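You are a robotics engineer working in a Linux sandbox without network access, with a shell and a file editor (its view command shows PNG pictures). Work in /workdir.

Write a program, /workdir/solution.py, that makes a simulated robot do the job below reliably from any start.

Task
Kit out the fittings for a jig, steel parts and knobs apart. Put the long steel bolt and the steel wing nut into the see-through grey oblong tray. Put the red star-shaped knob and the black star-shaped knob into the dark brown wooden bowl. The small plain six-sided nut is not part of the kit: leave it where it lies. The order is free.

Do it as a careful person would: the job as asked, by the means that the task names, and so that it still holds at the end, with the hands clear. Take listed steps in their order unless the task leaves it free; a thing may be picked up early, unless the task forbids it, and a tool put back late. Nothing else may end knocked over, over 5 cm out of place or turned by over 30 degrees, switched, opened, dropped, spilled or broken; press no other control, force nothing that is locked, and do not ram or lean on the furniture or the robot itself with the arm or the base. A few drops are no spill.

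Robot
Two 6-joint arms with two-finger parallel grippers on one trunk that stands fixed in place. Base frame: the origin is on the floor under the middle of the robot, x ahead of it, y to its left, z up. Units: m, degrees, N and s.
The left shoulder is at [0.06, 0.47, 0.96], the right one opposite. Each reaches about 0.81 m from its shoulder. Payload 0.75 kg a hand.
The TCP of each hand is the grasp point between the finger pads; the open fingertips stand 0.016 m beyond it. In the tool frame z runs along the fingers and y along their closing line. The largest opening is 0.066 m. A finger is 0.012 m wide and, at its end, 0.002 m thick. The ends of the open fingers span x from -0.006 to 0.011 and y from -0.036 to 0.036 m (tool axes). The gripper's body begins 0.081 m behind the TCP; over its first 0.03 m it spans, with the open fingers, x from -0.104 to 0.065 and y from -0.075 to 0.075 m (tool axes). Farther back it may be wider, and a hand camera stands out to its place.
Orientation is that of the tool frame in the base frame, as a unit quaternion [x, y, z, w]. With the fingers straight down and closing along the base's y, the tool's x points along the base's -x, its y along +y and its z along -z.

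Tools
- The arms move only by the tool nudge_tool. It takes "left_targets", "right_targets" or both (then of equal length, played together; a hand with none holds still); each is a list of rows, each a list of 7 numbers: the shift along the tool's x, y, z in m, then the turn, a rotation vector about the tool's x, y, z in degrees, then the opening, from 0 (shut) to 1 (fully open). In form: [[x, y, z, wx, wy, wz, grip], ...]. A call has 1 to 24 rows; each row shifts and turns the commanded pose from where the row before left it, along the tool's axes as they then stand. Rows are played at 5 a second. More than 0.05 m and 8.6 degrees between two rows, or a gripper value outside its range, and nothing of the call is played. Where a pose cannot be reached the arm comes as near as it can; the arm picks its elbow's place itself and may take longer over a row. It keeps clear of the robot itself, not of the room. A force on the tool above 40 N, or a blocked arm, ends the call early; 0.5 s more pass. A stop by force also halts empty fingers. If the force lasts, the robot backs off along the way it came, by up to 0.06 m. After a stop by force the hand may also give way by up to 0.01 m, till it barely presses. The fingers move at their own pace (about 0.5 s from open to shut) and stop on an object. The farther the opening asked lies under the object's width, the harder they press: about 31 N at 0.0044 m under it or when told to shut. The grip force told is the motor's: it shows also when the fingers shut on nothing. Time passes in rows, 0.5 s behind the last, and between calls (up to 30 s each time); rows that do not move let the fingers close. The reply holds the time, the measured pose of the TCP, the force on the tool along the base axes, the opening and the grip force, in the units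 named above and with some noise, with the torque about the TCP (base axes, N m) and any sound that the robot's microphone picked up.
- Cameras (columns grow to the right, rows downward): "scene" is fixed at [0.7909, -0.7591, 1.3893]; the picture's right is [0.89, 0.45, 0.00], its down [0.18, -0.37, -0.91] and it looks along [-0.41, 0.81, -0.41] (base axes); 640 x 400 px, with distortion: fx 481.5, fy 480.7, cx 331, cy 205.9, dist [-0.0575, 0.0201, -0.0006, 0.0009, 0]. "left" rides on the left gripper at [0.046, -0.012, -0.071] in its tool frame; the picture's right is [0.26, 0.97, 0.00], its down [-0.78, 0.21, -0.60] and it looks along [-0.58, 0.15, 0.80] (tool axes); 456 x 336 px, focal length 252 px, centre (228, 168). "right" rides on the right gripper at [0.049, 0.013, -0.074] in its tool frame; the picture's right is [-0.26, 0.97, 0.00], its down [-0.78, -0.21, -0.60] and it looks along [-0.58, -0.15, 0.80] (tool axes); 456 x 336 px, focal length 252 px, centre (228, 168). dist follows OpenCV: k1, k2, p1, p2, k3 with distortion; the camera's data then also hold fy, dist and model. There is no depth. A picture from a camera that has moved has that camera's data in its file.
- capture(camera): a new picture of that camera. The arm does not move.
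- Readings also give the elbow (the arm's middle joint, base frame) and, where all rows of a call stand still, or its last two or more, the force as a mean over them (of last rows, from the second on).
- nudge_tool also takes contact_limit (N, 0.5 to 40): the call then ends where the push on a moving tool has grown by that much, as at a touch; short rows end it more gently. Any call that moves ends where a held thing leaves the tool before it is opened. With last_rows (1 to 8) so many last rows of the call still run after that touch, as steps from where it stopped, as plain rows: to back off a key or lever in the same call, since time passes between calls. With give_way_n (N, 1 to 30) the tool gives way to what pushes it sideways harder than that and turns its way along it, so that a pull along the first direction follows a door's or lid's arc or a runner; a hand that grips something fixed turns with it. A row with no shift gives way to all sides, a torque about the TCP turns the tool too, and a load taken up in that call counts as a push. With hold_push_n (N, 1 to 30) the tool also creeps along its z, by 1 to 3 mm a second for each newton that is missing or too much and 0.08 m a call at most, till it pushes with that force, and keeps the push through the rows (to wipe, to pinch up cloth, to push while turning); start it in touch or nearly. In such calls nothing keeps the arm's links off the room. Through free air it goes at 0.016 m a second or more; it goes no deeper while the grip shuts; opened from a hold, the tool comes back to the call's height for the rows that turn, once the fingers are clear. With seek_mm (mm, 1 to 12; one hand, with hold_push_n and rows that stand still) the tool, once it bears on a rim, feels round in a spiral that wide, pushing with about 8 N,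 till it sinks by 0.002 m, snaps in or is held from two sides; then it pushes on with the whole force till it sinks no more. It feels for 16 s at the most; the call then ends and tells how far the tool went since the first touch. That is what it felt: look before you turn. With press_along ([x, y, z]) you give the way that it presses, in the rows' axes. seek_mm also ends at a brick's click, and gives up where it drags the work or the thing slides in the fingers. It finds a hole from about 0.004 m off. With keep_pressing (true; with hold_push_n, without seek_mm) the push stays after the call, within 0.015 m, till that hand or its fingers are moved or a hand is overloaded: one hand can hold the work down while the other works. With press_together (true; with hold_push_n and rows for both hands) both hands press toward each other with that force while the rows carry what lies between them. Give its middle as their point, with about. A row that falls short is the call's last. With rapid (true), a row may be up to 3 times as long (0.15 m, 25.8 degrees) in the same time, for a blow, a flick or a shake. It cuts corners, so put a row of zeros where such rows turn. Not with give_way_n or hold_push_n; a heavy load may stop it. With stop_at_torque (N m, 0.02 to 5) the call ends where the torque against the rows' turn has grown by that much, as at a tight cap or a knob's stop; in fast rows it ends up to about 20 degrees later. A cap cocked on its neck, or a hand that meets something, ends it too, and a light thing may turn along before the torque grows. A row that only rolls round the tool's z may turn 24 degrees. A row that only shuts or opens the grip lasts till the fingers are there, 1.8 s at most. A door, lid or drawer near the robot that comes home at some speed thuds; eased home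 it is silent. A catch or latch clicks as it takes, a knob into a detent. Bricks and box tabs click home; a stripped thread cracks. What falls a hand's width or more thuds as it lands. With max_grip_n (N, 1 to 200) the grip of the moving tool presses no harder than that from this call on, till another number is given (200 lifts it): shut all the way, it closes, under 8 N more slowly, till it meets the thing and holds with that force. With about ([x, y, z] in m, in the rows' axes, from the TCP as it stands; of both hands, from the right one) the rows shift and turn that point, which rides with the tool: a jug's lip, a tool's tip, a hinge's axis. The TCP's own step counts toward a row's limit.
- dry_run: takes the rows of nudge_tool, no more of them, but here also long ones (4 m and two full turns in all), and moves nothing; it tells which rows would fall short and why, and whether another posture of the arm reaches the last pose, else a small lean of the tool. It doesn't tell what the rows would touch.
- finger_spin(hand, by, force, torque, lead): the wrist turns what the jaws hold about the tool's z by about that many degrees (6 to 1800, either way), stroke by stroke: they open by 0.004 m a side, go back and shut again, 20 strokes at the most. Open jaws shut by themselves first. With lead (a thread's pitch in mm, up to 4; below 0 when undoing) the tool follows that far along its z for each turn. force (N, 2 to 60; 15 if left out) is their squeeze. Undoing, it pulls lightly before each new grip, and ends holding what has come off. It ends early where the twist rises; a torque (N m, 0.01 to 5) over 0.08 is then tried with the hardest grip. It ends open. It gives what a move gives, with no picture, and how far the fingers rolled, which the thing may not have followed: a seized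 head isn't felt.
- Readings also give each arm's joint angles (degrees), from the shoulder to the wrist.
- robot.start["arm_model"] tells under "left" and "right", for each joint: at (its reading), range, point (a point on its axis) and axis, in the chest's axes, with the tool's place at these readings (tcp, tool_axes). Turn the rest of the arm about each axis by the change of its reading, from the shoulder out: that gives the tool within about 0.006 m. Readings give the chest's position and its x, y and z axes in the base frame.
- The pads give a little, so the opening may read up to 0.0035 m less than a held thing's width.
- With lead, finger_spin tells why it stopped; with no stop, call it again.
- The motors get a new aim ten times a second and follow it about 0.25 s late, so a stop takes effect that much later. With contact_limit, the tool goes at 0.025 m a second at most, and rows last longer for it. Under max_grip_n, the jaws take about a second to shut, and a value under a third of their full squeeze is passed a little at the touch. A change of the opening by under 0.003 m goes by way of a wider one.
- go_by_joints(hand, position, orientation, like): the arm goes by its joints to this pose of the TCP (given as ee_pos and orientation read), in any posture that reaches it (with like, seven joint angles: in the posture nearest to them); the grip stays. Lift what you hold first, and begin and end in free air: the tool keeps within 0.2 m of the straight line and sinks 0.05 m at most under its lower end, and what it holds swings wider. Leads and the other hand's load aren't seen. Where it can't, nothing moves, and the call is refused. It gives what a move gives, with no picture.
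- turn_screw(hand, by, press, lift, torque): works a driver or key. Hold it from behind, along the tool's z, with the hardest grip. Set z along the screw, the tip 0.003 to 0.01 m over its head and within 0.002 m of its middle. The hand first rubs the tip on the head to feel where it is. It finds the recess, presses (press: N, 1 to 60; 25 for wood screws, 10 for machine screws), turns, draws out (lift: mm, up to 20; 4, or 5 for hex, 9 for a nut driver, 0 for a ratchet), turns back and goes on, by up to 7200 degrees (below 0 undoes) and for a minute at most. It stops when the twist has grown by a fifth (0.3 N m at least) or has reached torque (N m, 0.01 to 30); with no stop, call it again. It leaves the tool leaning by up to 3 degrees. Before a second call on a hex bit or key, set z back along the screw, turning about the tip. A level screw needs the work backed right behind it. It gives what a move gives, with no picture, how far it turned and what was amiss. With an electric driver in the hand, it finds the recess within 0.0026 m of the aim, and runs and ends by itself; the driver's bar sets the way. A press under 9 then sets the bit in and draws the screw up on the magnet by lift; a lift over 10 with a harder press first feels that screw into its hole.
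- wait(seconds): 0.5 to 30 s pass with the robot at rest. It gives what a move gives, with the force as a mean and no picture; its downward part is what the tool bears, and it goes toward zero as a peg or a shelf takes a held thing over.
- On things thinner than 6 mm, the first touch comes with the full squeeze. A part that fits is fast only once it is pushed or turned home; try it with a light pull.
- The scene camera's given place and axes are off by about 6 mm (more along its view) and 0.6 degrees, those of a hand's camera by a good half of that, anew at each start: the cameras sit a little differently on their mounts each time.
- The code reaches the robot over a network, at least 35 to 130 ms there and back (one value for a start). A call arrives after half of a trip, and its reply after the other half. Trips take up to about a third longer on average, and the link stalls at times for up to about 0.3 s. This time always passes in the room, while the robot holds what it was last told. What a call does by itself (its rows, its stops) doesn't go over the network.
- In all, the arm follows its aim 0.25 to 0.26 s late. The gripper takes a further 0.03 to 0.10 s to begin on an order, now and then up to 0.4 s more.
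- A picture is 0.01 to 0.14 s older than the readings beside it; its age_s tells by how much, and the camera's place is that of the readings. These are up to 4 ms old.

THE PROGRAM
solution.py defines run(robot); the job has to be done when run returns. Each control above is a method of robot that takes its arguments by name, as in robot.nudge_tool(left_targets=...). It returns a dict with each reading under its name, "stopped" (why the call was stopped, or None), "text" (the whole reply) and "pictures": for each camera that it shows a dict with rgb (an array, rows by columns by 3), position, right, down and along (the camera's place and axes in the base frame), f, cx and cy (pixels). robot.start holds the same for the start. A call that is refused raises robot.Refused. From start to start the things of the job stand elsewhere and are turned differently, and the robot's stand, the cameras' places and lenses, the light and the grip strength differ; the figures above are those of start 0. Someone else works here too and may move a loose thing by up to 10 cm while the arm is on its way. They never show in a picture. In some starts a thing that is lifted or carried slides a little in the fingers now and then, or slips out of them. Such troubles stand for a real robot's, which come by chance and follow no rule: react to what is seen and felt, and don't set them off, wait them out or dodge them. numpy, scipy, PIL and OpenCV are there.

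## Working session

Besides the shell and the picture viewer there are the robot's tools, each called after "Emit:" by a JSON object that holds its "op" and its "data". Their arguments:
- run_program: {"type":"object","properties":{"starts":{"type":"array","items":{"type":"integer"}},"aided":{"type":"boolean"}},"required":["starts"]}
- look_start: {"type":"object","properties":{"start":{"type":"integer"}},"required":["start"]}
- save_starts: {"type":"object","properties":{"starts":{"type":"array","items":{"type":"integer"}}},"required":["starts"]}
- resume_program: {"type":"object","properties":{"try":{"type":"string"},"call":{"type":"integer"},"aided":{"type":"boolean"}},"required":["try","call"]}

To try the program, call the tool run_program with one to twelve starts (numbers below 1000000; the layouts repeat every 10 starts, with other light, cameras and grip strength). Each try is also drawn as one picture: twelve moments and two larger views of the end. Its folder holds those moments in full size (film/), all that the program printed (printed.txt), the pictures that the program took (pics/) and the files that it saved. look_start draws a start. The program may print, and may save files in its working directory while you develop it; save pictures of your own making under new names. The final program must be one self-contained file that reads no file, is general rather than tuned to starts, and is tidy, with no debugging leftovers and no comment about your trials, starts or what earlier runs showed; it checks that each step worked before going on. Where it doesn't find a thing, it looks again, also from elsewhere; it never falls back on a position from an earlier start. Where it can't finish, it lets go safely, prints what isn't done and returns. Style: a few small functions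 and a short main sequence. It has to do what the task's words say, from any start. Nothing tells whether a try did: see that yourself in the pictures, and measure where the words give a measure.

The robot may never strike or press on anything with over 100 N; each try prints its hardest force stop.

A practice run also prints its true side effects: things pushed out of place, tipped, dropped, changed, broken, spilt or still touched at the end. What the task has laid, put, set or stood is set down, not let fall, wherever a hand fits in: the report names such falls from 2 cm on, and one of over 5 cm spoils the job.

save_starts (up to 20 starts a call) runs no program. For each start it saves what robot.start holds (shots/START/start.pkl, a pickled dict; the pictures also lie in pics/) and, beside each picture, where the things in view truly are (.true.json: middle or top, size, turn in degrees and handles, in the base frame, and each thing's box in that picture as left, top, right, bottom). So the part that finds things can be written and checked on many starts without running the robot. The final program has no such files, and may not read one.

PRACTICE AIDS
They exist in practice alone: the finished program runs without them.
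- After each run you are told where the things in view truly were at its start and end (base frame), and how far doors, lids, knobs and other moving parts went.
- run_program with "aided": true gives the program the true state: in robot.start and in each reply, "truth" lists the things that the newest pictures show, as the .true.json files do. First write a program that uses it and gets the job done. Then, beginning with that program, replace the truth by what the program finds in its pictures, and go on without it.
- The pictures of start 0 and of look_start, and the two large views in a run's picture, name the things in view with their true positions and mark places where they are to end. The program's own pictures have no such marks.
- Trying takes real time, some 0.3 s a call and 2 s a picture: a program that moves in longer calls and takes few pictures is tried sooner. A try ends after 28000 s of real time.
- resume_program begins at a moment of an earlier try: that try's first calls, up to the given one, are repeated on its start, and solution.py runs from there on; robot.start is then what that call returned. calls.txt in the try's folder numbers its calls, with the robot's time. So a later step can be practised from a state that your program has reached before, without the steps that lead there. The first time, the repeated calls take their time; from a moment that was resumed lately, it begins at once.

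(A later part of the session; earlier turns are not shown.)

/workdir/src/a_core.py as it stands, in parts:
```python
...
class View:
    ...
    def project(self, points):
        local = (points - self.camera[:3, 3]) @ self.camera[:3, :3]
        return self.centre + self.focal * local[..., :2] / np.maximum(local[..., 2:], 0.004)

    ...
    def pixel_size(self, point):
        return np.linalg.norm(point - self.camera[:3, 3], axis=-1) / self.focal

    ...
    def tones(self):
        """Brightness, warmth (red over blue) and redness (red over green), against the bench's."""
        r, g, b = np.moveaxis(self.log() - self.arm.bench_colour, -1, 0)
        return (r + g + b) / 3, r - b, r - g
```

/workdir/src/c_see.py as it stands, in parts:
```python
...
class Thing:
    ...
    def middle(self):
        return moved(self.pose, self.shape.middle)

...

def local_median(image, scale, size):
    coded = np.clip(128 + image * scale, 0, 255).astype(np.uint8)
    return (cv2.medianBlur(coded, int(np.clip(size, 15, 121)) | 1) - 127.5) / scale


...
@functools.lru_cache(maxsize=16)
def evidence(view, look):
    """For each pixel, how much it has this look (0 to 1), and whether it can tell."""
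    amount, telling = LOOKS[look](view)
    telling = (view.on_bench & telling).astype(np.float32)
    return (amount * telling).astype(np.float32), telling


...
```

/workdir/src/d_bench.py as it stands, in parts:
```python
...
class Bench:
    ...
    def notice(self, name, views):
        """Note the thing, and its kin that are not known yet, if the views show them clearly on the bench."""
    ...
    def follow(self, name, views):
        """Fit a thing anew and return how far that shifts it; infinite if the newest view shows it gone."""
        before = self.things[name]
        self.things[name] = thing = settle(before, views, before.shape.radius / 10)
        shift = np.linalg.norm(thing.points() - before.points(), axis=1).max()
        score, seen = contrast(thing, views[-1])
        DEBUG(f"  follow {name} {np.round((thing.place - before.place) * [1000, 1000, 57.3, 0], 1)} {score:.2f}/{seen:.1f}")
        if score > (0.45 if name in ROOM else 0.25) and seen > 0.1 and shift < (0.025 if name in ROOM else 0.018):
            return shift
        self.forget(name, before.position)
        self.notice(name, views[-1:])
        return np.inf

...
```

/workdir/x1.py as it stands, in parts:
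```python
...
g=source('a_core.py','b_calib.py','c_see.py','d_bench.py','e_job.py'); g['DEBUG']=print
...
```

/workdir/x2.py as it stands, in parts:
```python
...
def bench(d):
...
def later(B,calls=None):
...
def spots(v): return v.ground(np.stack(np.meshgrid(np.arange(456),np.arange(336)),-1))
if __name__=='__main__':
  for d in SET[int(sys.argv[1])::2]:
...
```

Emit:
{"op": "run_program", "data": {"starts": [75,70,73,69], "aided": true}}

```text
start 75: the program ran to its end; ended at 766 s after 554 calls; force stops 0; side effects: none; picture: runs/036_start75/film.png
truly, at the start (base frame, m): bolt middle [0.474, -0.334, 0.939], turned -48.0 degrees; clear parts tray middle [0.519, -0.082, 0.948], turned 93.0 degrees; wing nut middle [0.544, -0.295, 0.94], turned 58.0 degrees; star knob middle [0.553, 0.295, 0.95], turned -166.0 degrees; turned walnut bowl middle [0.488, 0.073, 0.957], turned -99.0 degrees; star knob middle [0.631, 0.297, 0.95], turned 116.0 degrees
truly, at the end (base frame, m): bolt middle [0.424, -0.315, 0.939], turned -37.0 degrees; clear parts tray middle [0.519, -0.082, 0.948], turned 93.0 degrees; wing nut middle [0.497, -0.079, 0.943], turned 41.0 degrees; star knob middle [0.496, 0.066, 0.956], turned -171.0 degrees; turned walnut bowl middle [0.487, 0.074, 0.957], turned -98.0 degrees; star knob middle [0.468, 0.087, 0.964], turned 67.0 degrees
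truly, parts that move: end chest top drawer slides from 0 (shut) to 420 (open) mm: 0 at the start, 0 to 0 on the way, 0 at the end; end chest second drawer slides from 0 (shut) to 420 (open) mm: 0 at the start, 0 to 0 on the way, 0 at the end; narrow chest top drawer slides from 0 (shut) to 420 (open) mm: 0 at the start, 0 to 0 on the way, 0 at the end
.11] gap 0.052
[532 732s]    go left err [ 1.6 -0.7 -1.3] turn 3.0 D 0.580 F [-24.6, 17.9, -14.9] open 0.0658 
[533 733s]    go left err [ 0.4  0.  -2.5] turn 0.5 D 0.580 F [27.7, -17.3, 13.3] open 0.0658 
[534 733s]   way right [0.46 0.05 1.11] gap 0.052
[535 736s]    go left err [-3.9  3.3 24.5] turn 7.9 D 0.566 F [-23.2, -2.8, -12.4] open 0.0658 
[536 738s]    go left err [ 0.3  2.9 -0.2] turn 0.6 D 0.566 F [-25.6, -0.7, -13.2] open 0.0658 
bolt: the bolt is nowhere to be seen
[537 738s]   way left [0.28 0.15 1.28] gap 0.076
[538 743s]    go left err [-12.1  -5.7   6.4] turn 2.5 D 0.564 F [-6.4, 14.8, -23.3] open 0.0658 
[539 744s]    go left err [-0.7  0.2  6. ] turn 0.8 D 0.564 F [7.4, -15.7, 21.2] open 0.0658 
[540 744s]    go left err [-0.2  0.5  0.5] turn 0.2 D 0.564 F [10.3, -13.5, 19.6] open 0.0658 
[541 746s]    go right err [ 0.9 -0.3 -7.5] turn 1.5 D 0.575 F [11.6, 11.1, 1.8] open 0.0662 
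[542 748s]    go right err [-1.  -0.6 -2.4] turn 0.5 D 0.575 F [1.6, 0.4, -7.6] open 0.0662 
[543 748s]   follow tray [-0.6  0.   0.   0. ] 0.92/0.8
[543 748s]   inside wing nut 0 [ 0.501 -0.083  0.698  0.002] 0.66/1.0 [array([-0., -0.,  0.])]
[543 748s]   way left [0.29 0.22 1.23] gap 0.144
[544 751s]    go left err [-2.9  0.2  1.5] turn 1.3 D 0.497 F [6.5, -10.5, 14.6] open 0.0658 
[545 752s]    go left err [ 1.8 -3.1 -3.7] turn 1.0 D 0.497 F [-6.5, 6.1, -10.6] open 0.0658 
[546 754s]    go right err [-1.5  0.6  0.4] turn 0.5 D 0.578 F [-3.9, -5.0, 0.7] open 0.0662 
[547 754s]   follow bowl [ 0.  -1.8  0.   0. ] 0.77/1.0
[547 754s]   inside red knob 0 [0.497 0.052 0.    0.01 ] 0.85/0.8 [array([  2., -10.,   0.])]
[547 754s]   peeps True
[547 754s]   way left [0.27 0.24 1.23] gap 0.148
[548 756s]    go left err [ 1.5 -2.5  1.6] turn 0.4 D 0.489 F [9.3, -7.6, 10.7] open 0.0658 
[549 757s]    go right err [-1.2 -0.4  0.5] turn 0.6 D 0.579 F [-14.6, -19.8, -11.1] open 0.0662 
[550 757s]   follow bowl [0.9 0.5 0.  0. ] 0.78/1.0
[550 757s]   inside black knob 0 [0.482 0.086 0.    0.01 ] 0.78/1.0 [array([ 2., 11.,  0.])]
[551 762s]    go right err [-0.5 -2.7  6.1] turn 2.6 D 0.479 F [10.8, 8.2, 8.1] open 0.0662 
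[552 763s]    go right err [ 3.2  0.2 -4. ] turn 0.6 D 0.479 F [-7.7, -5.1, -8.9] open 0.0662 
[553 765s]    go left err [ 4.6 -4.1 -8.3] turn 2.9 D 0.472 F [0.6, -0.9, 5.0] open 0.0658 
[554 766s]    go left err [1.7 2.3 1. ] turn 0.3 D 0.472 F [8.1, -2.8, 1.9] open 0.0658 
bolt False
wing nut True
red knob True
black knob True
peak MB 466 cpu 130.041777

start 70: the program ran to its end; ended at 1162 s after 802 calls; force stops 0; side effects: none; picture: runs/036_start70/film.png
truly, at the start (base frame, m): bolt middle [0.497, -0.342, 0.939], turned -45.0 degrees; clear parts tray middle [0.593, -0.165, 0.947], turned -107.0 degrees; wing nut middle [0.574, -0.279, 0.94], turned 99.0 degrees; star knob middle [0.459, 0.195, 0.95], turned -117.0 degrees; turned walnut bowl middle [0.522, 0.053, 0.957], turned -168.0 degrees; star knob middle [0.733, 0.202, 0.95], turned 113.0 degrees; spare bar lamp middle [0.528, 0.667, 0.941], turned -172.0 degrees
truly, at the end (base frame, m): bolt middle [0.327, -0.393, 0.939], turned -44.0 degrees; clear parts tray middle [0.593, -0.165, 0.947], turned -107.0 degrees; wing nut middle [0.32, -0.164, 0.94], turned 50.0 degrees; star knob middle [0.533, 0.045, 0.956], turned -99.0 degrees; turned walnut bowl middle [0.522, 0.053, 0.957], turned -168.0 degrees; star knob middle [0.504, 0.071, 0.963], turned 98.0 degrees
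truly, parts that move: narrow chest top drawer slides from 0 (shut) to 420 (open) mm: 0 at the start, 0 to 0 on the way, 0 at the end; narrow chest second drawer slides from 0 (shut) to 420 (open) mm: 0 at the start, 0 to 0 on the way, 0 at the end
urn 3.3 D 0.564 F [-19.6, 5.1, -9.2] open 0.0657 
[779 1126s]    go left err [-1.3 -0.3 -0.5] turn 0.6 D 0.564 F [-20.7, 4.5, -11.2] open 0.0657 
[780 1126s]   way right [0.47 0.05 1.11] gap 0.054
[781 1129s]    go left err [-3.2 -0.6 22.8] turn 5.8 D 0.560 F [-16.8, 12.7, -8.5] open 0.0657 
[782 1130s]    go left err [-0.5 -0.3 -0.3] turn 0.6 D 0.560 F [-19.3, 12.1, -9.5] open 0.0657 
[783 1131s]    go left err [ 0.2 -0.1  0.5] turn 0.3 D 0.560 F [-17.4, 9.6, -8.5] open 0.0657 
[784 1131s]   way right [0.47 0.05 1.11] gap 0.055
[785 1134s]    go left err [-4.3  4.1  3.6] turn 5.3 D 0.572 F [-26.6, -1.1, -12.8] open 0.0657 
[786 1135s]    go left err [ 0.7 -1.1 -4.2] turn 0.8 D 0.572 F [26.6, 0.3, 9.7] open 0.0657 
wing nut: the wing nut is nowhere to be seen
[787 1135s]   way left [0.31 0.21 1.23] gap 0.102
[788 1140s]    go left err [ 1.1 -1.7  4.5] turn 5.7 D 0.514 F [2.2, -0.7, -6.8] open 0.0657 
[789 1141s]    go left err [-4.   3.1  4.6] turn 1.2 D 0.514 F [-7.7, 6.3, -13.8] open 0.0657 
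[790 1142s]    go right err [-1.5  0.7  0.4] turn 0.8 D 0.557 F [1.7, 2.8, -6.1] open 0.0657 
[791 1143s]    go right err [ 2.7 -0.2  1.8] turn 0.7 D 0.557 F [13.8, 15.1, 3.4] open 0.0657 
[792 1143s]   follow bowl [-0.9 -4.1  0.   0. ] 0.77/1.0
[792 1143s]   inside red knob 0 [0.524 0.043 0.    0.01 ] 0.91/0.8 [array([  1., -13.,   0.])]
[792 1143s]   peeps True
[792 1143s]   way left [0.3  0.23 1.23] gap 0.148
[793 1147s]    go left err [-1.1  2.4  2.4] turn 0.6 D 0.504 F [10.2, -7.6, 10.2] open 0.0657 
[794 1148s]    go left err [ 0.8 -1.8 -6. ] turn 1.3 D 0.504 F [-7.6, 6.1, -10.3] open 0.0657 
[795 1149s]    go right err [2.3 0.2 2.8] turn 0.5 D 0.558 F [-15.9, -21.0, -10.3] open 0.0657 
[796 1149s]   follow bowl [0. 0. 0. 0.] 0.78/1.0
[796 1149s]   inside black knob 0 [0.513 0.077 0.    0.01 ] 0.79/1.0 [array([3., 7., 0.])]
[797 1156s]    go right err [ 1.5  0.6 16. ] turn 1.7 D 0.473 F [10.1, 6.8, 8.6] open 0.0657 
[798 1156s]    go right err [ 1.4 -0.3  0.8] turn 0.8 D 0.473 F [11.0, 5.2, 11.1] open 0.0657 
[799 1158s]    go right err [ 0.3 -0.4 -2.9] turn 1.2 D 0.473 F [-1.8, -2.1, 1.3] open 0.0657 
[800 1160s]    go left err [-2.3  6.4  4.4] turn 2.3 D 0.478 F [8.5, -4.1, 6.3] open 0.0657 
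[801 1161s]    go left err [-3.4  0.9  6.3] turn 1.3 D 0.478 F [-9.0, 4.5, -10.4] open 0.0657 
[802 1162s]    go left err [-0.3 -0.5  0.6] turn 0.1 D 0.478 F [-0.5, -0.3, 4.5] open 0.0657 
bolt False
wing nut False
red knob True
black knob True
peak MB 602 cpu 189.686458

start 73: the program ran to its end; ended at 785 s after 542 calls; force stops 0; side effects: none; picture: runs/036_start73/film.png
truly, at the start (base frame, m): bolt middle [0.528, -0.238, 0.939], turned -156.0 degrees; clear parts tray middle [0.556, -0.057, 0.947], turned 89.0 degrees; wing nut middle [0.62, -0.184, 0.94], turned 125.0 degrees; star knob middle [0.518, 0.282, 0.95], turned 180.0 degrees; turned walnut bowl middle [0.509, 0.131, 0.957], turned 159.0 degrees; star knob middle [0.683, 0.197, 0.95], turned 94.0 degrees
truly, at the end (base frame, m): bolt middle [0.33, -0.297, 0.939], turned -114.0 degrees; clear parts tray middle [0.554, -0.056, 0.947], turned 89.0 degrees; wing nut middle [0.536, -0.045, 0.943], turned -138.0 degrees; star knob middle [0.518, 0.12, 0.956], turned -150.0 degrees; turned walnut bowl middle [0.509, 0.131, 0.957], turned 159.0 degrees; star knob middle [0.492, 0.149, 0.963], turned 29.0 degrees
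truly, parts that move: narrow chest top drawer slides from 0 (shut) to 420 (open) mm: 0 at the start, 0 to 0 on the way, 0 at the end; end chest top drawer slides from 0 (shut) to 420 (open) mm: 0 at the start, 0 to 0 on the way, 0 at the end
[520 751s]    go left err [0.1 1.5 3.8] turn 0.9 D 0.569 F [3.0, 0.3, 7.6] open 0.0658 
[521 752s]    go left err [ 0.1 -0.2 -4.8] turn 0.6 D 0.569 F [-24.5, -0.5, -12.2] open 0.0658 
bolt: the bolt is nowhere to be seen
[522 752s]   way left [0.3  0.17 1.27] gap 0.080
[523 757s]    go left err [-7.6 -4.6  9.4] turn 1.4 D 0.565 F [-8.3, 13.5, -22.6] open 0.0658 
[524 758s]    go left err [-1.7  0.3  3.7] turn 0.9 D 0.565 F [8.6, -14.6, 21.4] open 0.0658 
[525 759s]    go left err [ 1.1  2.9 -1.2] turn 0.7 D 0.565 F [0.5, -0.3, 7.3] open 0.0658 
[526 761s]    go right err [-1.3  1.6 -1.2] turn 1.2 D 0.561 F [15.6, 16.1, 3.3] open 0.0654 
[527 762s]    go right err [0.1 0.2 1.3] turn 0.4 D 0.561 F [-17.3, -15.8, -11.0] open 0.0654 
[528 762s]   follow tray [0. 0. 0. 0.] 0.93/0.8
[528 762s]   inside wing nut 0 [ 0.539 -0.044  0.722  0.002] 0.49/1.0 [array([0., 0., 0.])]
[528 762s]   way right [ 0.33 -0.09  1.2 ] gap 0.144
[529 766s]    go right err [-2.2  6.8  3.2] turn 0.2 D 0.540 F [0.3, -1.5, -10.1] open 0.0654 
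[530 769s]    go left err [ 0.4  0.6 -9.1] turn 1.2 D 0.564 F [-19.7, 14.9, -9.9] open 0.0658 
[531 770s]    go left err [ 2.1 -0.4 -1.1] turn 0.3 D 0.564 F [-0.5, 0.1, -8.1] open 0.0658 
[532 770s]   follow bowl [0. 0. 0. 0.] 0.80/0.8
[532 770s]   inside red knob 1 [0.512 0.124 1.918 0.01 ] 0.65/1.0 [array([-6., -0., 14.])]
[532 770s]   peeps True
[532 770s]   way right [ 0.32 -0.07  1.2 ] gap 0.164
[533 773s]    go right err [-0.1  0.9  3. ] turn 0.9 D 0.543 F [11.5, 15.7, 14.9] open 0.0654 
[534 774s]    go right err [ 0.3  0.8 -1.8] turn 0.2 D 0.543 F [-1.9, -4.1, -1.2] open 0.0654 
[535 775s]    go left err [ 0.2 -1.   2.9] turn 0.9 D 0.570 F [-21.4, 15.6, -13.8] open 0.0658 
[536 776s]    go left err [ 0.3 -0.5  1.1] turn 0.2 D 0.570 F [-7.4, 5.1, -2.5] open 0.0658 
[537 776s]   follow bowl [0. 0. 0. 0.] 0.78/0.9
[537 776s]   inside black knob 0 [0.499 0.144 0.    0.01 ] 0.89/1.0 [array([ 0., -1.,  0.])]
[538 780s]    go right err [ 4.7 -2.2  6.3] turn 1.3 D 0.476 F [12.4, 7.6, 10.5] open 0.0654 
[539 781s]    go right err [ 1.2  0.3 -0.7] turn 0.1 D 0.476 F [13.1, 5.6, 11.9] open 0.0654 
[540 783s]    go left err [ 0.4 -3.5 10.8] turn 1.5 D 0.476 F [11.2, -8.6, 9.0] open 0.0658 
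[541 784s]    go left err [ 0.4  0.1 -0.6] turn 0.6 D 0.476 F [12.6, -7.4, 11.3] open 0.0658 
[542 785s]    go left err [0.3 1.7 1.7] turn 0.3 D 0.476 F [-7.0, 5.1, -12.2] open 0.0658 
bolt False
wing nut True
red knob True
black knob True
peak MB 464 cpu 116.052683

start 69: the program ran to its end; ended at 624 s after 469 calls; force stops 0; side effects: none; picture: runs/036_start69/film.png
truly, at the start (base frame, m): bolt middle [0.615, -0.397, 0.939], turned 148.0 degrees; clear parts tray middle [0.526, -0.193, 0.947], turned 102.0 degrees; wing nut middle [0.523, -0.378, 0.94], turned 122.0 degrees; star knob middle [0.457, 0.187, 0.95], turned -79.0 degrees; turned walnut bowl middle [0.44, -0.01, 0.957], turned 112.0 degrees; star knob middle [0.624, 0.203, 0.95], turned 12.0 degrees; spare bar lamp middle [0.528, 0.767, 0.941], turned -172.0 degrees
truly, at the end (base frame, m): bolt middle [0.491, -0.203, 0.942], turned -149.0 degrees; clear parts tray middle [0.526, -0.193, 0.947], turned 102.0 degrees; wing nut middle [0.561, -0.187, 0.943], turned -173.0 degrees; star knob middle [0.448, -0.012, 0.956], turned -131.0 degrees; turned walnut bowl middle [0.44, -0.01, 0.957], turned 112.0 degrees; star knob middle [0.426, 0.009, 0.969], turned -53.0 degrees
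truly, parts that move: end chest top drawer slides from 0 (shut) to 420 (open) mm: 0 at the start, 0 to 0 on the way, 0 at the end; end chest second drawer slides from 0 (shut) to 420 (open) mm: 0 at the start, 0 to 0 on the way, 0 at the end
-6.4, -3.8, -8.6] open 0.0298 
[447 595s]   way left [0.36 0.04 1.17] gap 0.183
[448 596s]    go left err [-1.  -0.3  1.7] turn 0.9 D 0.535 F [10.7, -17.2, 11.2] open 0.0662 
[449 597s]    go left err [ 1.  -0.  -1.7] turn 0.2 D 0.535 F [3.8, -2.0, 7.4] open 0.0662 
[450 598s]    go right err [ 0.3  0.9 -5. ] turn 0.6 D 0.578 F [-1.4, -1.0, -7.6] open 0.0658 
[451 599s]    go right err [0.4 1.3 1.1] turn 0.6 D 0.561 F [22.2, 13.2, 7.3] open 0.0658 
[452 600s]    go right err [-0.8 -1.1  0.1] turn 0.3 D 0.561 F [8.5, 6.4, 3.2] open 0.0658 
[453 600s]   follow tray [0.6 0.  0.4 0. ] 0.96/0.3
[453 600s]   inside wing nut 0 [ 0.564 -0.186  0.248  0.002] 0.48/1.0 [array([ 0., -1.,  2.])]
[453 600s]   way left [0.27 0.18 1.23] gap 0.144
[454 604s]    go left err [4.2 5.3 8.4] turn 1.2 D 0.511 F [5.8, -7.3, 6.0] open 0.0662 
[455 605s]    go left err [1.3 0.1 2.3] turn 0.6 D 0.511 F [7.6, -9.8, 13.8] open 0.0662 
[456 606s]    go left err [-1.4  0.2  0.3] turn 0.3 D 0.511 F [-1.9, 1.3, -0.9] open 0.0662 
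[457 608s]    go right err [-2.9 -1.1  7.2] turn 1.1 D 0.559 F [-7.1, -11.0, -9.7] open 0.0658 
[458 609s]    go right err [-1.8 -1.1  7.9] turn 0.8 D 0.559 F [-14.9, -16.7, -10.9] open 0.0658 
[459 610s]    go right err [-0.4  0.6  0.3] turn 0.1 D 0.559 F [-12.0, -12.2, -6.0] open 0.0658 
[460 610s]   follow bowl [-1.8 -3.6  0.   0. ] 0.82/0.9
[460 610s]   inside red knob 0 [ 0.449 -0.015  0.     0.01 ] 0.82/0.9 [array([ 0., -9.,  0.])]
[460 610s]   peeps True
[460 610s]   way left [0.25 0.2  1.23] gap 0.147
[461 612s]    go left err [-0.8 -2.1  0.5] turn 0.5 D 0.502 F [8.2, -8.3, 13.8] open 0.0662 
[462 613s]    go right err [ 1.4 -0.5 -0.9] turn 0.3 D 0.560 F [-13.6, -17.4, -9.2] open 0.0658 
[463 613s]   follow bowl [0.5 0.5 0.  0. ] 0.82/0.9
[463 613s]   inside black knob 0 [0.434 0.017 0.    0.01 ] 0.81/1.0 [array([-1., 11.,  0.])]
[464 618s]    go right err [ 6.7 -7.8  9.4] turn 1.8 D 0.475 F [11.3, 6.8, 8.5] open 0.0658 
[465 619s]    go right err [0.9 0.6 1.2] turn 0.9 D 0.475 F [10.7, 4.5, 9.9] open 0.0658 
[466 620s]    go right err [ 1.8  1.6 -2.8] turn 0.4 D 0.475 F [0.3, -1.2, 3.8] open 0.0658 
[467 622s]    go left err [-2.7  9.2  2.7] turn 2.6 D 0.476 F [0.5, -1.4, 5.4] open 0.0662 
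[468 623s]    go left err [-0.2 -0.7 -0.6] turn 0.5 D 0.476 F [-9.5, 6.0, -11.6] open 0.0662 
[469 624s]    go left err [ 0.4 -0.8  0.2] turn 0.2 D 0.476 F [-10.0, 5.4, -11.9] open 0.0662 
bolt True
wing nut True
red knob True
black knob True
peak MB 426 cpu 95.169574
```

```bash
cd /workdir && for s in 75 70 73 69; do echo == $s; grep -E "LAID|^[a-z ]+: |setup|gripped" runs/036_start$s/printed.txt | cut -c1-120; grep -E "cand (bolt|wing|nut)" runs/036_start$s/printed.txt | sed -n 4,22p; done
```

```text
== 75
[51 72s]  gripped bolt 0.0083 28.6 at [ 2.  -0.5 10.4]
[60 86s] LAID bolt [ 0.423 -0.319 -0.7    0.   ] front 0.440
[75 100s]  gripped wing nut 0.012 28.7 at [ 5.4 -0.4 11.9]
[82 114s] LAID wing nut [ 0.441 -0.213  1.592  0.   ] front 0.440
setup red knob it is not where it was
[108 140s]  gripped red knob 0.0068 28.9 at [ 2.3 -0.   7. ]
[117 156s] LAID red knob [ 0.423  0.275 -0.126  0.   ] front 0.440
[134 171s]  gripped black knob 0.0066 29.3 at [ 3.1 -0.7  8.7]
[142 186s] LAID black knob [ 0.433  0.196 -0.689  0.   ] front 0.440
bolt: the bolt is nowhere to be seen
[298 409s]  gripped wing nut 0.0117 28.9 at [ 6.7 -1.  11.2]
[346 467s]  gripped red knob 0.0063 28.5 at [ 3.8 -0.4  8.2]
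[393 524s]  gripped black knob 0.0067 29.0 at [ 3.3 -0.6  8.5]
bolt: the bolt is nowhere to be seen
[34 46s]   cand wing nut 1 [ 0.425 -0.01   3.44   0.   ] 0.34/2.1
[153 203s]   cand bolt 0 [ 0.422 -0.316  5.673  0.   ] 0.50/0.8
[156 206s]   cand bolt 0 [ 0.422 -0.32   5.723  0.   ] 0.47/1.9
[159 211s]   cand bolt 0 [ 0.422 -0.319 -0.538  0.   ] 0.47/2.5
[164 217s]   cand wing nut 0 [ 0.442 -0.331 -0.651  0.   ] 0.55/1.0
[167 221s]   cand wing nut 0 [ 0.441 -0.212  1.172  0.   ] 0.52/1.8
[167 221s]   cand bolt 0 [ 0.422 -0.318  5.634  0.   ] 0.47/2.0
[167 221s]   cand bolt 0 [ 0.423 -0.122  5.287  0.   ] 0.39/0.2
[170 225s]   cand wing nut 0 [ 0.44  -0.212  1.894  0.   ] 0.50/3.0
[170 225s]   cand bolt 0 [ 0.423 -0.317  5.635  0.   ] 0.44/3.0
[170 225s]   cand wing nut 1 [ 0.426 -0.134  1.697  0.   ] 0.32/0.3
[190 254s]   cand wing nut 0 [ 0.442 -0.21   1.597  0.   ] 0.46/1.0
[190 254s]   cand wing nut 1 [ 0.429 -0.01   1.794  0.   ] 0.53/0.8
[190 254s]   cand bolt 0 [ 0.434 -0.229  1.147  0.   ] 0.36/0.7
[194 258s]   cand wing nut 0 [ 0.429 -0.009  1.096  0.   ] 0.48/1.9
[194 258s]   cand wing nut 0 [ 0.442 -0.21   1.597  0.   ] 0.46/1.0
[194 258s]   cand bolt 0 [ 0.434 -0.229  1.147  0.   ] 0.36/0.7
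[198 264s]   cand wing nut 0 [ 0.442 -0.21   1.596  0.   ] 0.46/2.0
[198 264s]   cand wing nut 0 [ 0.429 -0.009  1.472  0.   ] 0.46/2.7
== 70
setup bolt it is not where it was
[63 85s]  gripped bolt 0.0085 22.9 at [ 4.2 -0.1  9.7]
[71 100s] LAID bolt [ 0.319 -0.385 -0.816  0.   ] front 0.331
[89 118s]  gripped wing nut 0.0119 23.1 at [ 6.2 -1.1 11.8]
[97 134s] LAID wing nut [ 0.318 -0.16   0.97   0.   ] front 0.331
[116 152s]  gripped red knob 0.0065 23.0 at [2.6 0.9 7. ]
[124 167s] LAID red knob [0.316 0.262 0.249 0.   ] front 0.331
[144 186s]  gripped black knob 0.0065 23.4 at [ 6.7 -0.2  1.7]
[153 205s] LAID black knob [0.325 0.411 0.552 0.   ] front 0.331
bolt: the bolt is nowhere to be seen
wing nut: it is not seen in the tray
wing nut: the wing nut is nowhere to be seen
[456 635s]  gripped red knob 0.0069 23.0 at [2.6 0.1 7.5]
[501 701s]  gripped black knob 0.0069 22.6 at [2.8 0.1 7.7]
bolt: the bolt is nowhere to be seen
wing nut: the wing nut is nowhere to be seen
[34 45s]   cand wing nut 0 [ 0.322 -0.098  1.069  0.   ] 0.41/1.2
[45 68s]   cand bolt 0 [ 0.56  -0.352  5.561  0.   ] 0.64/1.0
[161 218s]   cand bolt 0 [ 0.324 -0.386  5.549  0.   ] 0.40/1.0
[161 218s]   cand wing nut 0 [ 0.318 -0.162  0.847  0.   ] 0.37/1.0
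[166 224s]   cand wing nut 0 [ 0.34  -0.401  2.393  0.   ] 0.48/2.0
[166 224s]   cand wing nut 0 [ 0.318 -0.162  0.847  0.   ] 0.37/1.0
[169 228s]   cand nut 0 [ 0.341 -0.403  0.     0.   ] 0.45/3.0
[169 228s]   cand wing nut 0 [ 0.318 -0.162  0.847  0.   ] 0.37/1.0
[177 238s]   cand wing nut 0 [ 0.322 -0.16   0.9    0.   ] 0.49/0.4
[180 243s]   cand bolt 0 [ 0.326 -0.379  5.385  0.   ] 0.50/0.5
[180 243s]   cand wing nut 0 [ 0.322 -0.16   0.9    0.   ] 0.49/0.4
[186 251s]   cand wing nut 0 [ 0.328 -0.067  1.396  0.   ] 0.51/0.1
[189 255s]   cand nut 0 [ 0.325 -0.103  0.     0.   ] 0.40/1.0
[193 261s]   cand nut 0 [ 0.325 -0.103  0.     0.   ] 0.40/1.0
[226 309s]   cand bolt 0 [0.597 0.079 0.847 0.   ] 0.31/0.1
[229 313s]   cand bolt 0 [0.597 0.079 0.847 0.   ] 0.31/0.1
[233 319s]   cand bolt 0 [0.597 0.079 0.847 0.   ] 0.31/0.1
[238 326s]   cand wing nut 0 [0.328 0.061 1.694 0.   ] 0.50/0.1
[244 333s]   cand wing nut 0 [0.328 0.061 1.694 0.   ] 0.50/0.1
== 73
[53 75s]  gripped bolt 0.0082 33.3 at [6.9 0.5 9.8]
[62 91s] LAID bolt [ 0.337 -0.293 -1.955  0.   ] front 0.338
[79 107s]  gripped wing nut 0.0131 32.9 at [8.5 0.8 9.2]
[90 127s] LAID wing nut [ 0.339 -0.401  2.814  0.   ] front 0.338
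[107 146s]  gripped red knob 0.0064 32.9 at [4.3 0.3 7.7]
[114 162s] LAID red knob [0.324 0.342 0.685 0.   ] front 0.338
[133 181s]  gripped black knob 0.0063 33.2 at [5.  0.4 6.1]
[140 197s] LAID black knob [ 0.332  0.256 -0.89   0.   ] front 0.338
bolt: the bolt is nowhere to be seen
[295 421s]  gripped wing nut 0.0114 33.9 at [ 6.1  0.1 11.8]
[341 481s]  gripped red knob 0.0066 32.7 at [ 3.8 -0.3  7.4]
[386 541s]  gripped black knob 0.0068 33.7 at [3.1 0.2 7.9]
bolt: the bolt is nowhere to be seen
[34 47s]   cand nut 0 [ 0.329 -0.103  0.     0.   ] 0.37/2.0
[149 212s]   cand bolt 0 [ 0.332 -0.302  1.07   0.   ] 0.36/1.0
[149 212s]   cand bolt 0 [ 0.318 -0.089  2.096  0.   ] 0.64/0.3
[152 215s]   cand bolt 0 [ 0.337 -0.294  4.298  0.   ] 0.45/2.0
[152 215s]   cand bolt 0 [ 0.316 -0.09   2.233  0.   ] 0.63/0.3
[155 220s]   cand bolt 0 [ 0.337 -0.294  4.273  0.   ] 0.45/3.0
[155 220s]   cand bolt 0 [ 0.316 -0.09   2.233  0.   ] 0.63/0.3
[162 230s]   cand bolt 0 [ 0.339 -0.294  4.313  0.   ] 0.55/0.5
[165 234s]   cand nut 0 [ 0.342 -0.403  0.     0.   ] 0.46/1.0
[165 234s]   cand bolt 0 [ 0.339 -0.294  4.313  0.   ] 0.55/0.5
[174 246s]   cand nut 0 [ 0.33  -0.106  0.     0.   ] 0.55/1.0
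[177 251s]   cand nut 0 [ 0.33  -0.106  0.     0.   ] 0.55/1.0
[177 251s]   cand wing nut 0 [0.488 0.012 0.698 0.   ] 0.32/2.0
[177 251s]   cand wing nut 1 [ 0.333 -0.294  1.196  0.   ] 0.52/0.1
[177 251s]   cand bolt 0 [ 0.322 -0.083  4.387  0.   ] 0.58/0.0
[202 289s]   cand wing nut 0 [ 0.328 -0.012  2.544  0.   ] 0.60/0.1
[205 294s]   cand wing nut 0 [ 0.328 -0.012  2.544  0.   ] 0.60/0.1
[223 320s]   cand wing nut 0 [0.332 0.06  1.796 0.   ] 0.57/0.1
[226 323s]   cand wing nut 0 [0.349 0.253 1.572 0.   ] 0.78/0.2
== 69
[52 73s]  gripped bolt 0.0084 31.9 at [ 3.9  0.6 11. ]
[60 89s] LAID bolt [ 0.349 -0.173 -2.654  0.   ] front 0.339
[75 103s]  gripped wing nut 0.012 32.3 at [ 3.3 -1.  12.8]
[86 120s] LAID wing nut [ 0.333 -0.325  2.595  0.   ] front 0.339
[104 139s]  gripped red knob 0.0063 32.4 at [3.1 0.2 8.3]
[112 154s] LAID red knob [ 0.325  0.166 -1.197  0.   ] front 0.339
[127 168s]  gripped black knob 0.0064 32.3 at [ 4.1 -0.1  7.2]
[135 183s] LAID black knob [ 0.335  0.288 -0.878  0.   ] front 0.339
[165 219s]  gripped bolt 0.0083 32.2 at [ 3.2  0.9 10.5]
wing nut: the wing nut is nowhere to be seen
[335 447s]  gripped red knob 0.0064 31.4 at [2.8 0.4 8. ]
[382 508s]  gripped black knob 0.0065 32.1 at [ 3.5 -0.6  6.9]
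[434 577s]  gripped wing nut 0.0117 31.5 at [ 3.1 -0.8 11.8]
[34 44s]   cand nut 0 [ 0.33  -0.003  0.     0.   ] 0.46/3.0
[144 197s]   cand bolt 0 [ 0.35  -0.174  3.64   0.   ] 0.69/0.6
[149 202s]   cand bolt 0 [ 0.351 -0.173  3.702  0.   ] 0.59/1.6
[149 202s]   cand bolt 0 [0.333 0.19  4.874 0.   ] 0.55/0.8
[149 202s]   cand bolt 0 [0.331 0.025 4.862 0.   ] 0.55/0.2
[186 245s]   cand bolt 0 [ 0.315 -0.313  5.785  0.   ] 0.48/0.3
[186 245s]   cand wing nut 0 [ 0.333 -0.442  1.445  0.   ] 0.53/0.1
[189 249s]   cand wing nut 0 [ 0.332 -0.323  2.643  0.   ] 0.48/1.7
[189 249s]   cand bolt 0 [ 0.312 -0.31   5.687  0.   ] 0.31/1.0
[189 249s]   cand wing nut 0 [ 0.333 -0.442  1.445  0.   ] 0.53/0.1
[192 253s]   cand wing nut 0 [ 0.333 -0.322  2.618  0.   ] 0.48/2.3
[192 253s]   cand bolt 0 [ 0.311 -0.31   5.737  0.   ] 0.30/1.0
[202 267s]   cand wing nut 1 [ 0.321 -0.371 -0.051  0.   ] 0.45/0.0
[202 267s]   cand wing nut 1 [ 0.325 -0.515  3.487  0.   ] 0.35/0.0
[219 290s]   cand bolt 0 [ 0.321 -0.037  1.447  0.   ] 0.64/0.1
[222 294s]   cand bolt 0 [ 0.321 -0.036  1.447  0.   ] 0.64/0.1
[226 299s]   cand bolt 0 [ 0.321 -0.036  1.447  0.   ] 0.64/0.1
[252 337s]   cand nut 0 [0.499 0.052 0.    0.   ] 0.52/0.5
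[256 343s]   cand nut 0 [0.499 0.052 0.    0.   ] 0.52/0.5
```

```bash
cd /workdir && cat > x7.py <<'EOF'
from x2 import *
import re
def edge_case(s):
    d=f'036_start{s}'; B=bench(d); txt=open(f'runs/{d}/printed.txt').read()
    for name in g['KINDS']:
        if name not in B.things: B.notice(name,B.views)
    laid={m[2]:(int(m[1]),np.array(m[3].split(),float)) for m in re.finditer(r'\[(\d+) \d+s\] LAID ([a-z ]+) \[(.*?)\]',txt)}
    t0=max(c for c,_ in laid.values()); gr={}
    for m in re.finditer(r'\[(\d+) \d+s\]  gripped ([a-z ]+) ',txt):
        if int(m[1])>t0: gr.setdefault(m[2],int(m[1]))
    T={n:g['Thing'](n,g['KINDS'][n][1][0],p) for n,(c,p) in laid.items()}
    V=[v for v in later(B,range(t0,t0+170))]
    return B,T,gr,V
if __name__=='__main__':
  rows=[]
  for s in (75,70,73,69):
    B,T,gr,V=edge_case(s)
    for n in ('bolt','wing nut'):
        vs=[v for v in V if v.call<gr.get(n,1e9) and g['contrast'](T[n],v)[1]>.6 and v.pixel_size(T[n].position)<.0016][:4]; row=[]
        for v in vs:
            a,t=g['evidence'](v,'steel'); im=np.uint8(np.dstack([a*255,a*255,a*255+(1-t)*80])); c=tuple(map(float,v.project(T[n].middle())))
            row+=[cv2.resize(cv2.getRectSubPix(np.ascontiguousarray(x),(100,100),c),(220,220),interpolation=cv2.INTER_CUBIC) for x in (v.rgb[...,::-1],im)]
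        while len(row)<8: row.append(np.zeros((220,220,3),np.uint8))
        rows.append(np.hstack(row))
  cv2.imwrite('v/a.png',np.vstack(rows))
EOF
python3 x7.py
```

```text
(no output)
```

View /workdir/v/a.png

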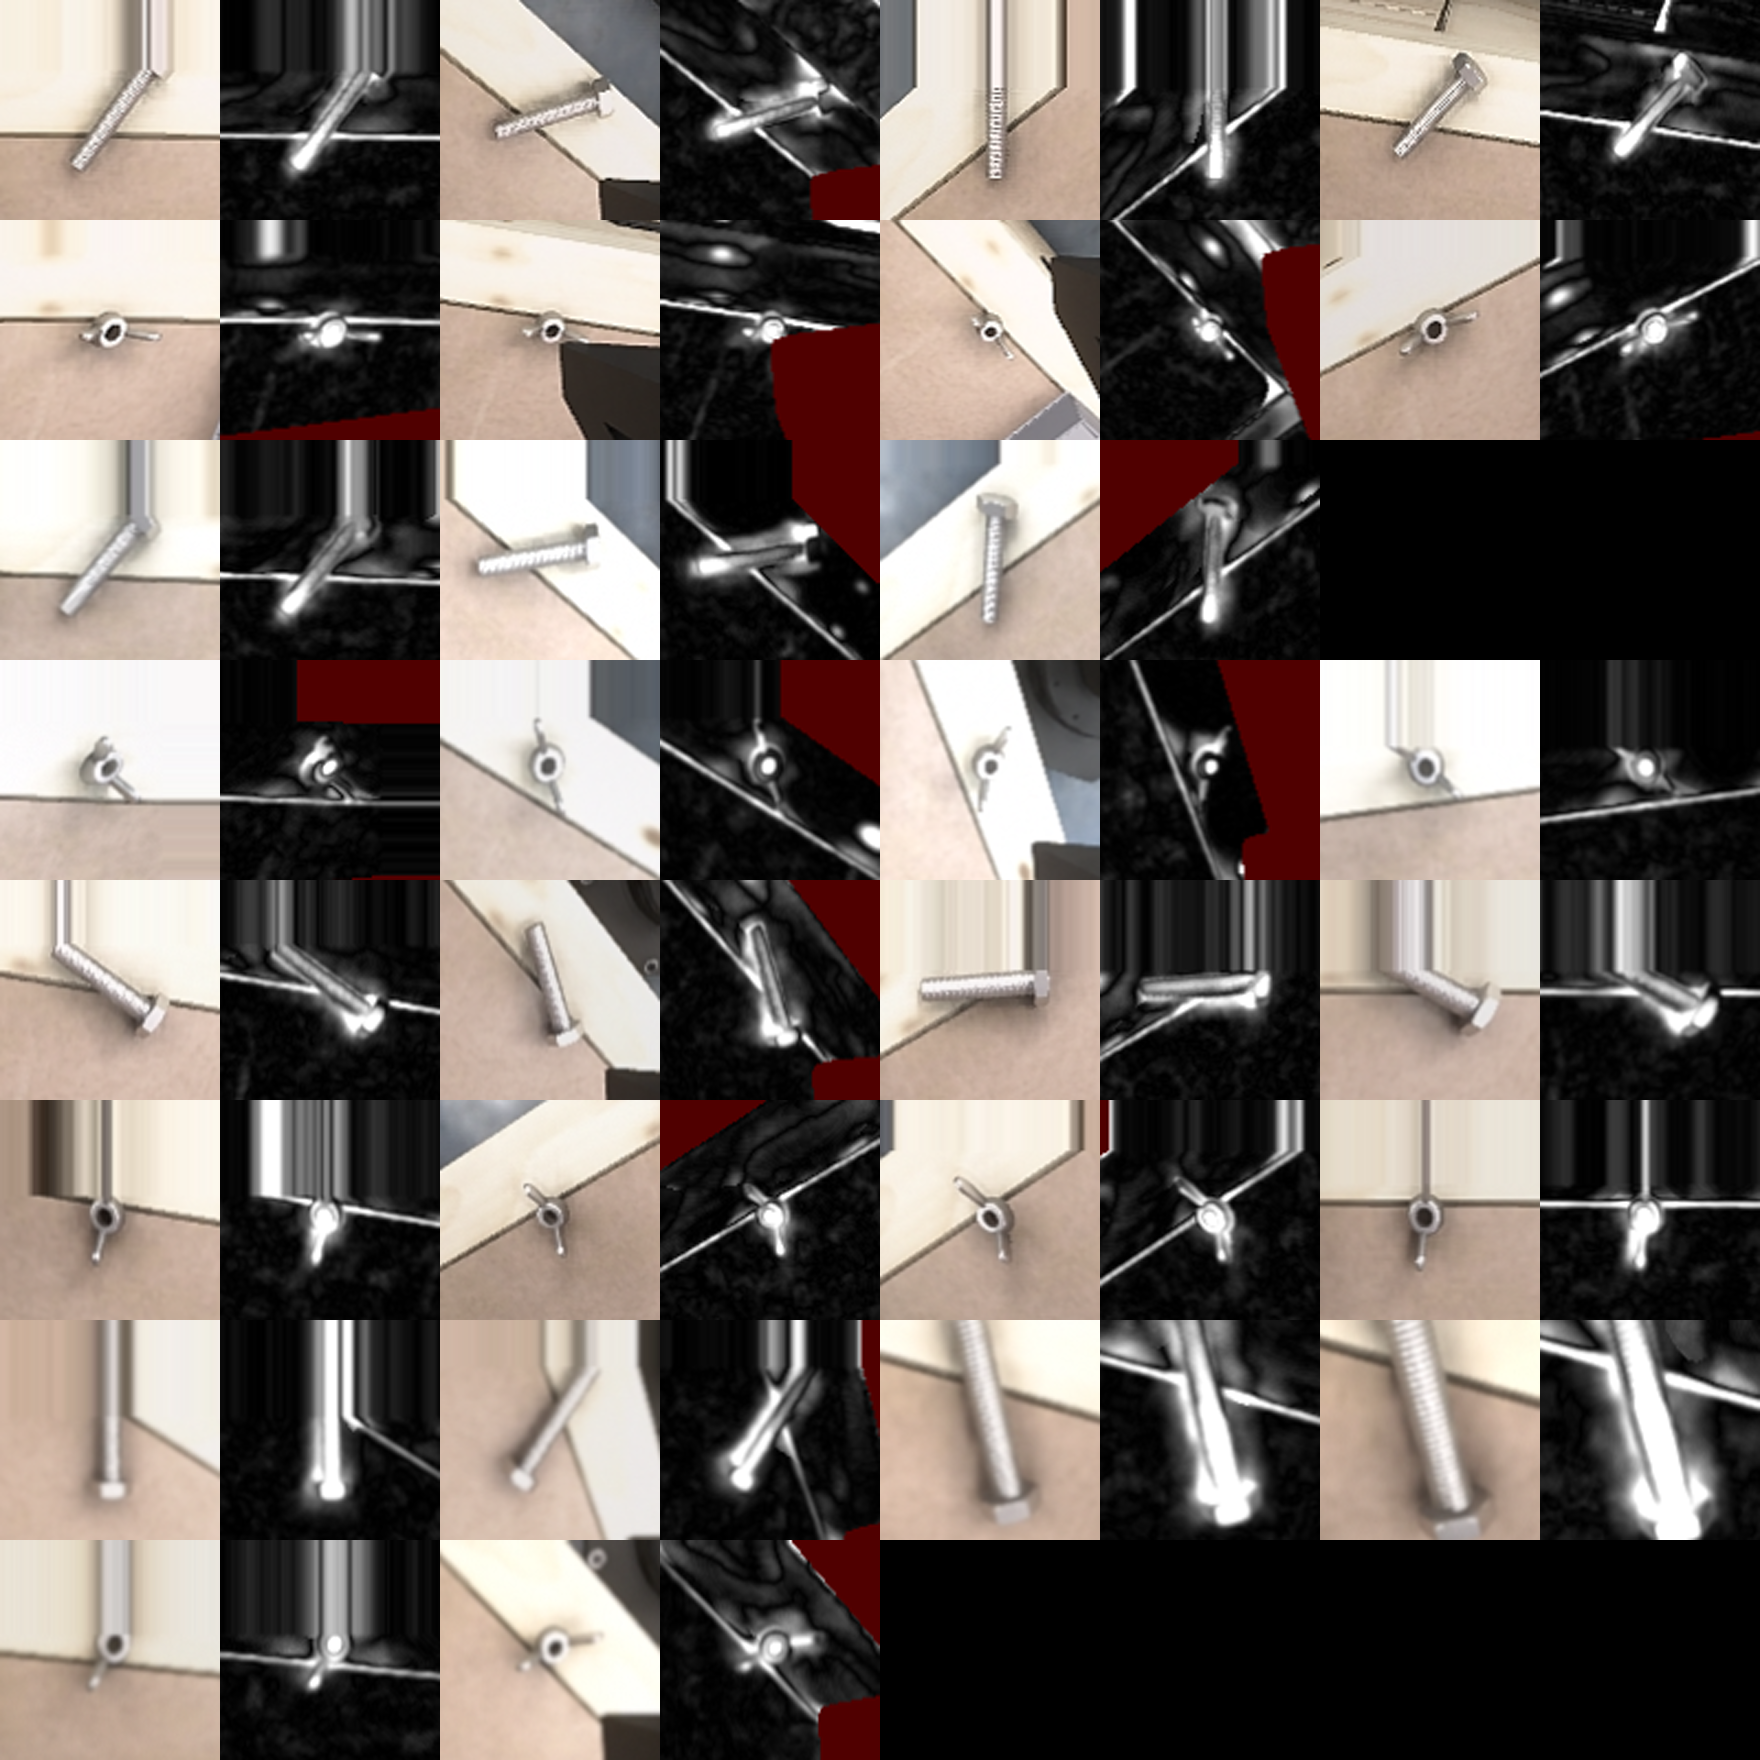

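```bash
cd /workdir && cat > x8.py <<'EOF'
from x7 import *
ramp,local_median,disc=g['ramp'],g['local_median'],g['disc']
def pale(view):
    light,warmth,redness=view.tones(); size=view.focal*0.035/(view.camera[2,3]-.93+0.03)
    top=cv2.dilate(local_median(light,100,size),disc(int(size/3)))
    return ramp(top-light,.03,.15)*ramp(warmth-redness,-.03,-.07)
if __name__=='__main__':
  rows=[]
  for s in (75,70,73,69):
    B,T,gr,V=edge_case(s)
    for n in ('bolt','wing nut'):
        vs=[v for v in V if v.call<gr.get(n,1e9) and g['contrast'](T[n],v)[1]>.6 and v.pixel_size(T[n].position)<.0016]
        vs=sorted(vs,key=lambda v:-min(v.project(T[n].middle())[1],50))[:3]; row=[]
        for v in vs:
            l,w,r=v.tones(); c=tuple(map(float,v.project(T[n].middle())))
            y=cv2.applyColorMap(np.uint8(np.clip(128+(w-r+.05)*128/.12,0,255)),cv2.COLORMAP_JET); im=np.uint8(np.dstack([pale(v)*255]*3))
            row+=[cv2.resize(cv2.getRectSubPix(np.ascontiguousarray(x),(100,100),c),(200,200),interpolation=cv2.INTER_CUBIC) for x in (v.rgb[...,::-1],y,im)]
        while len(row)<9: row.append(np.zeros((200,200,3),np.uint8))
        rows.append(np.hstack(row))
  cv2.imwrite('v/a.png',np.vstack(rows))
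EOF
python3 x8.py
```

```text
(no output)
```

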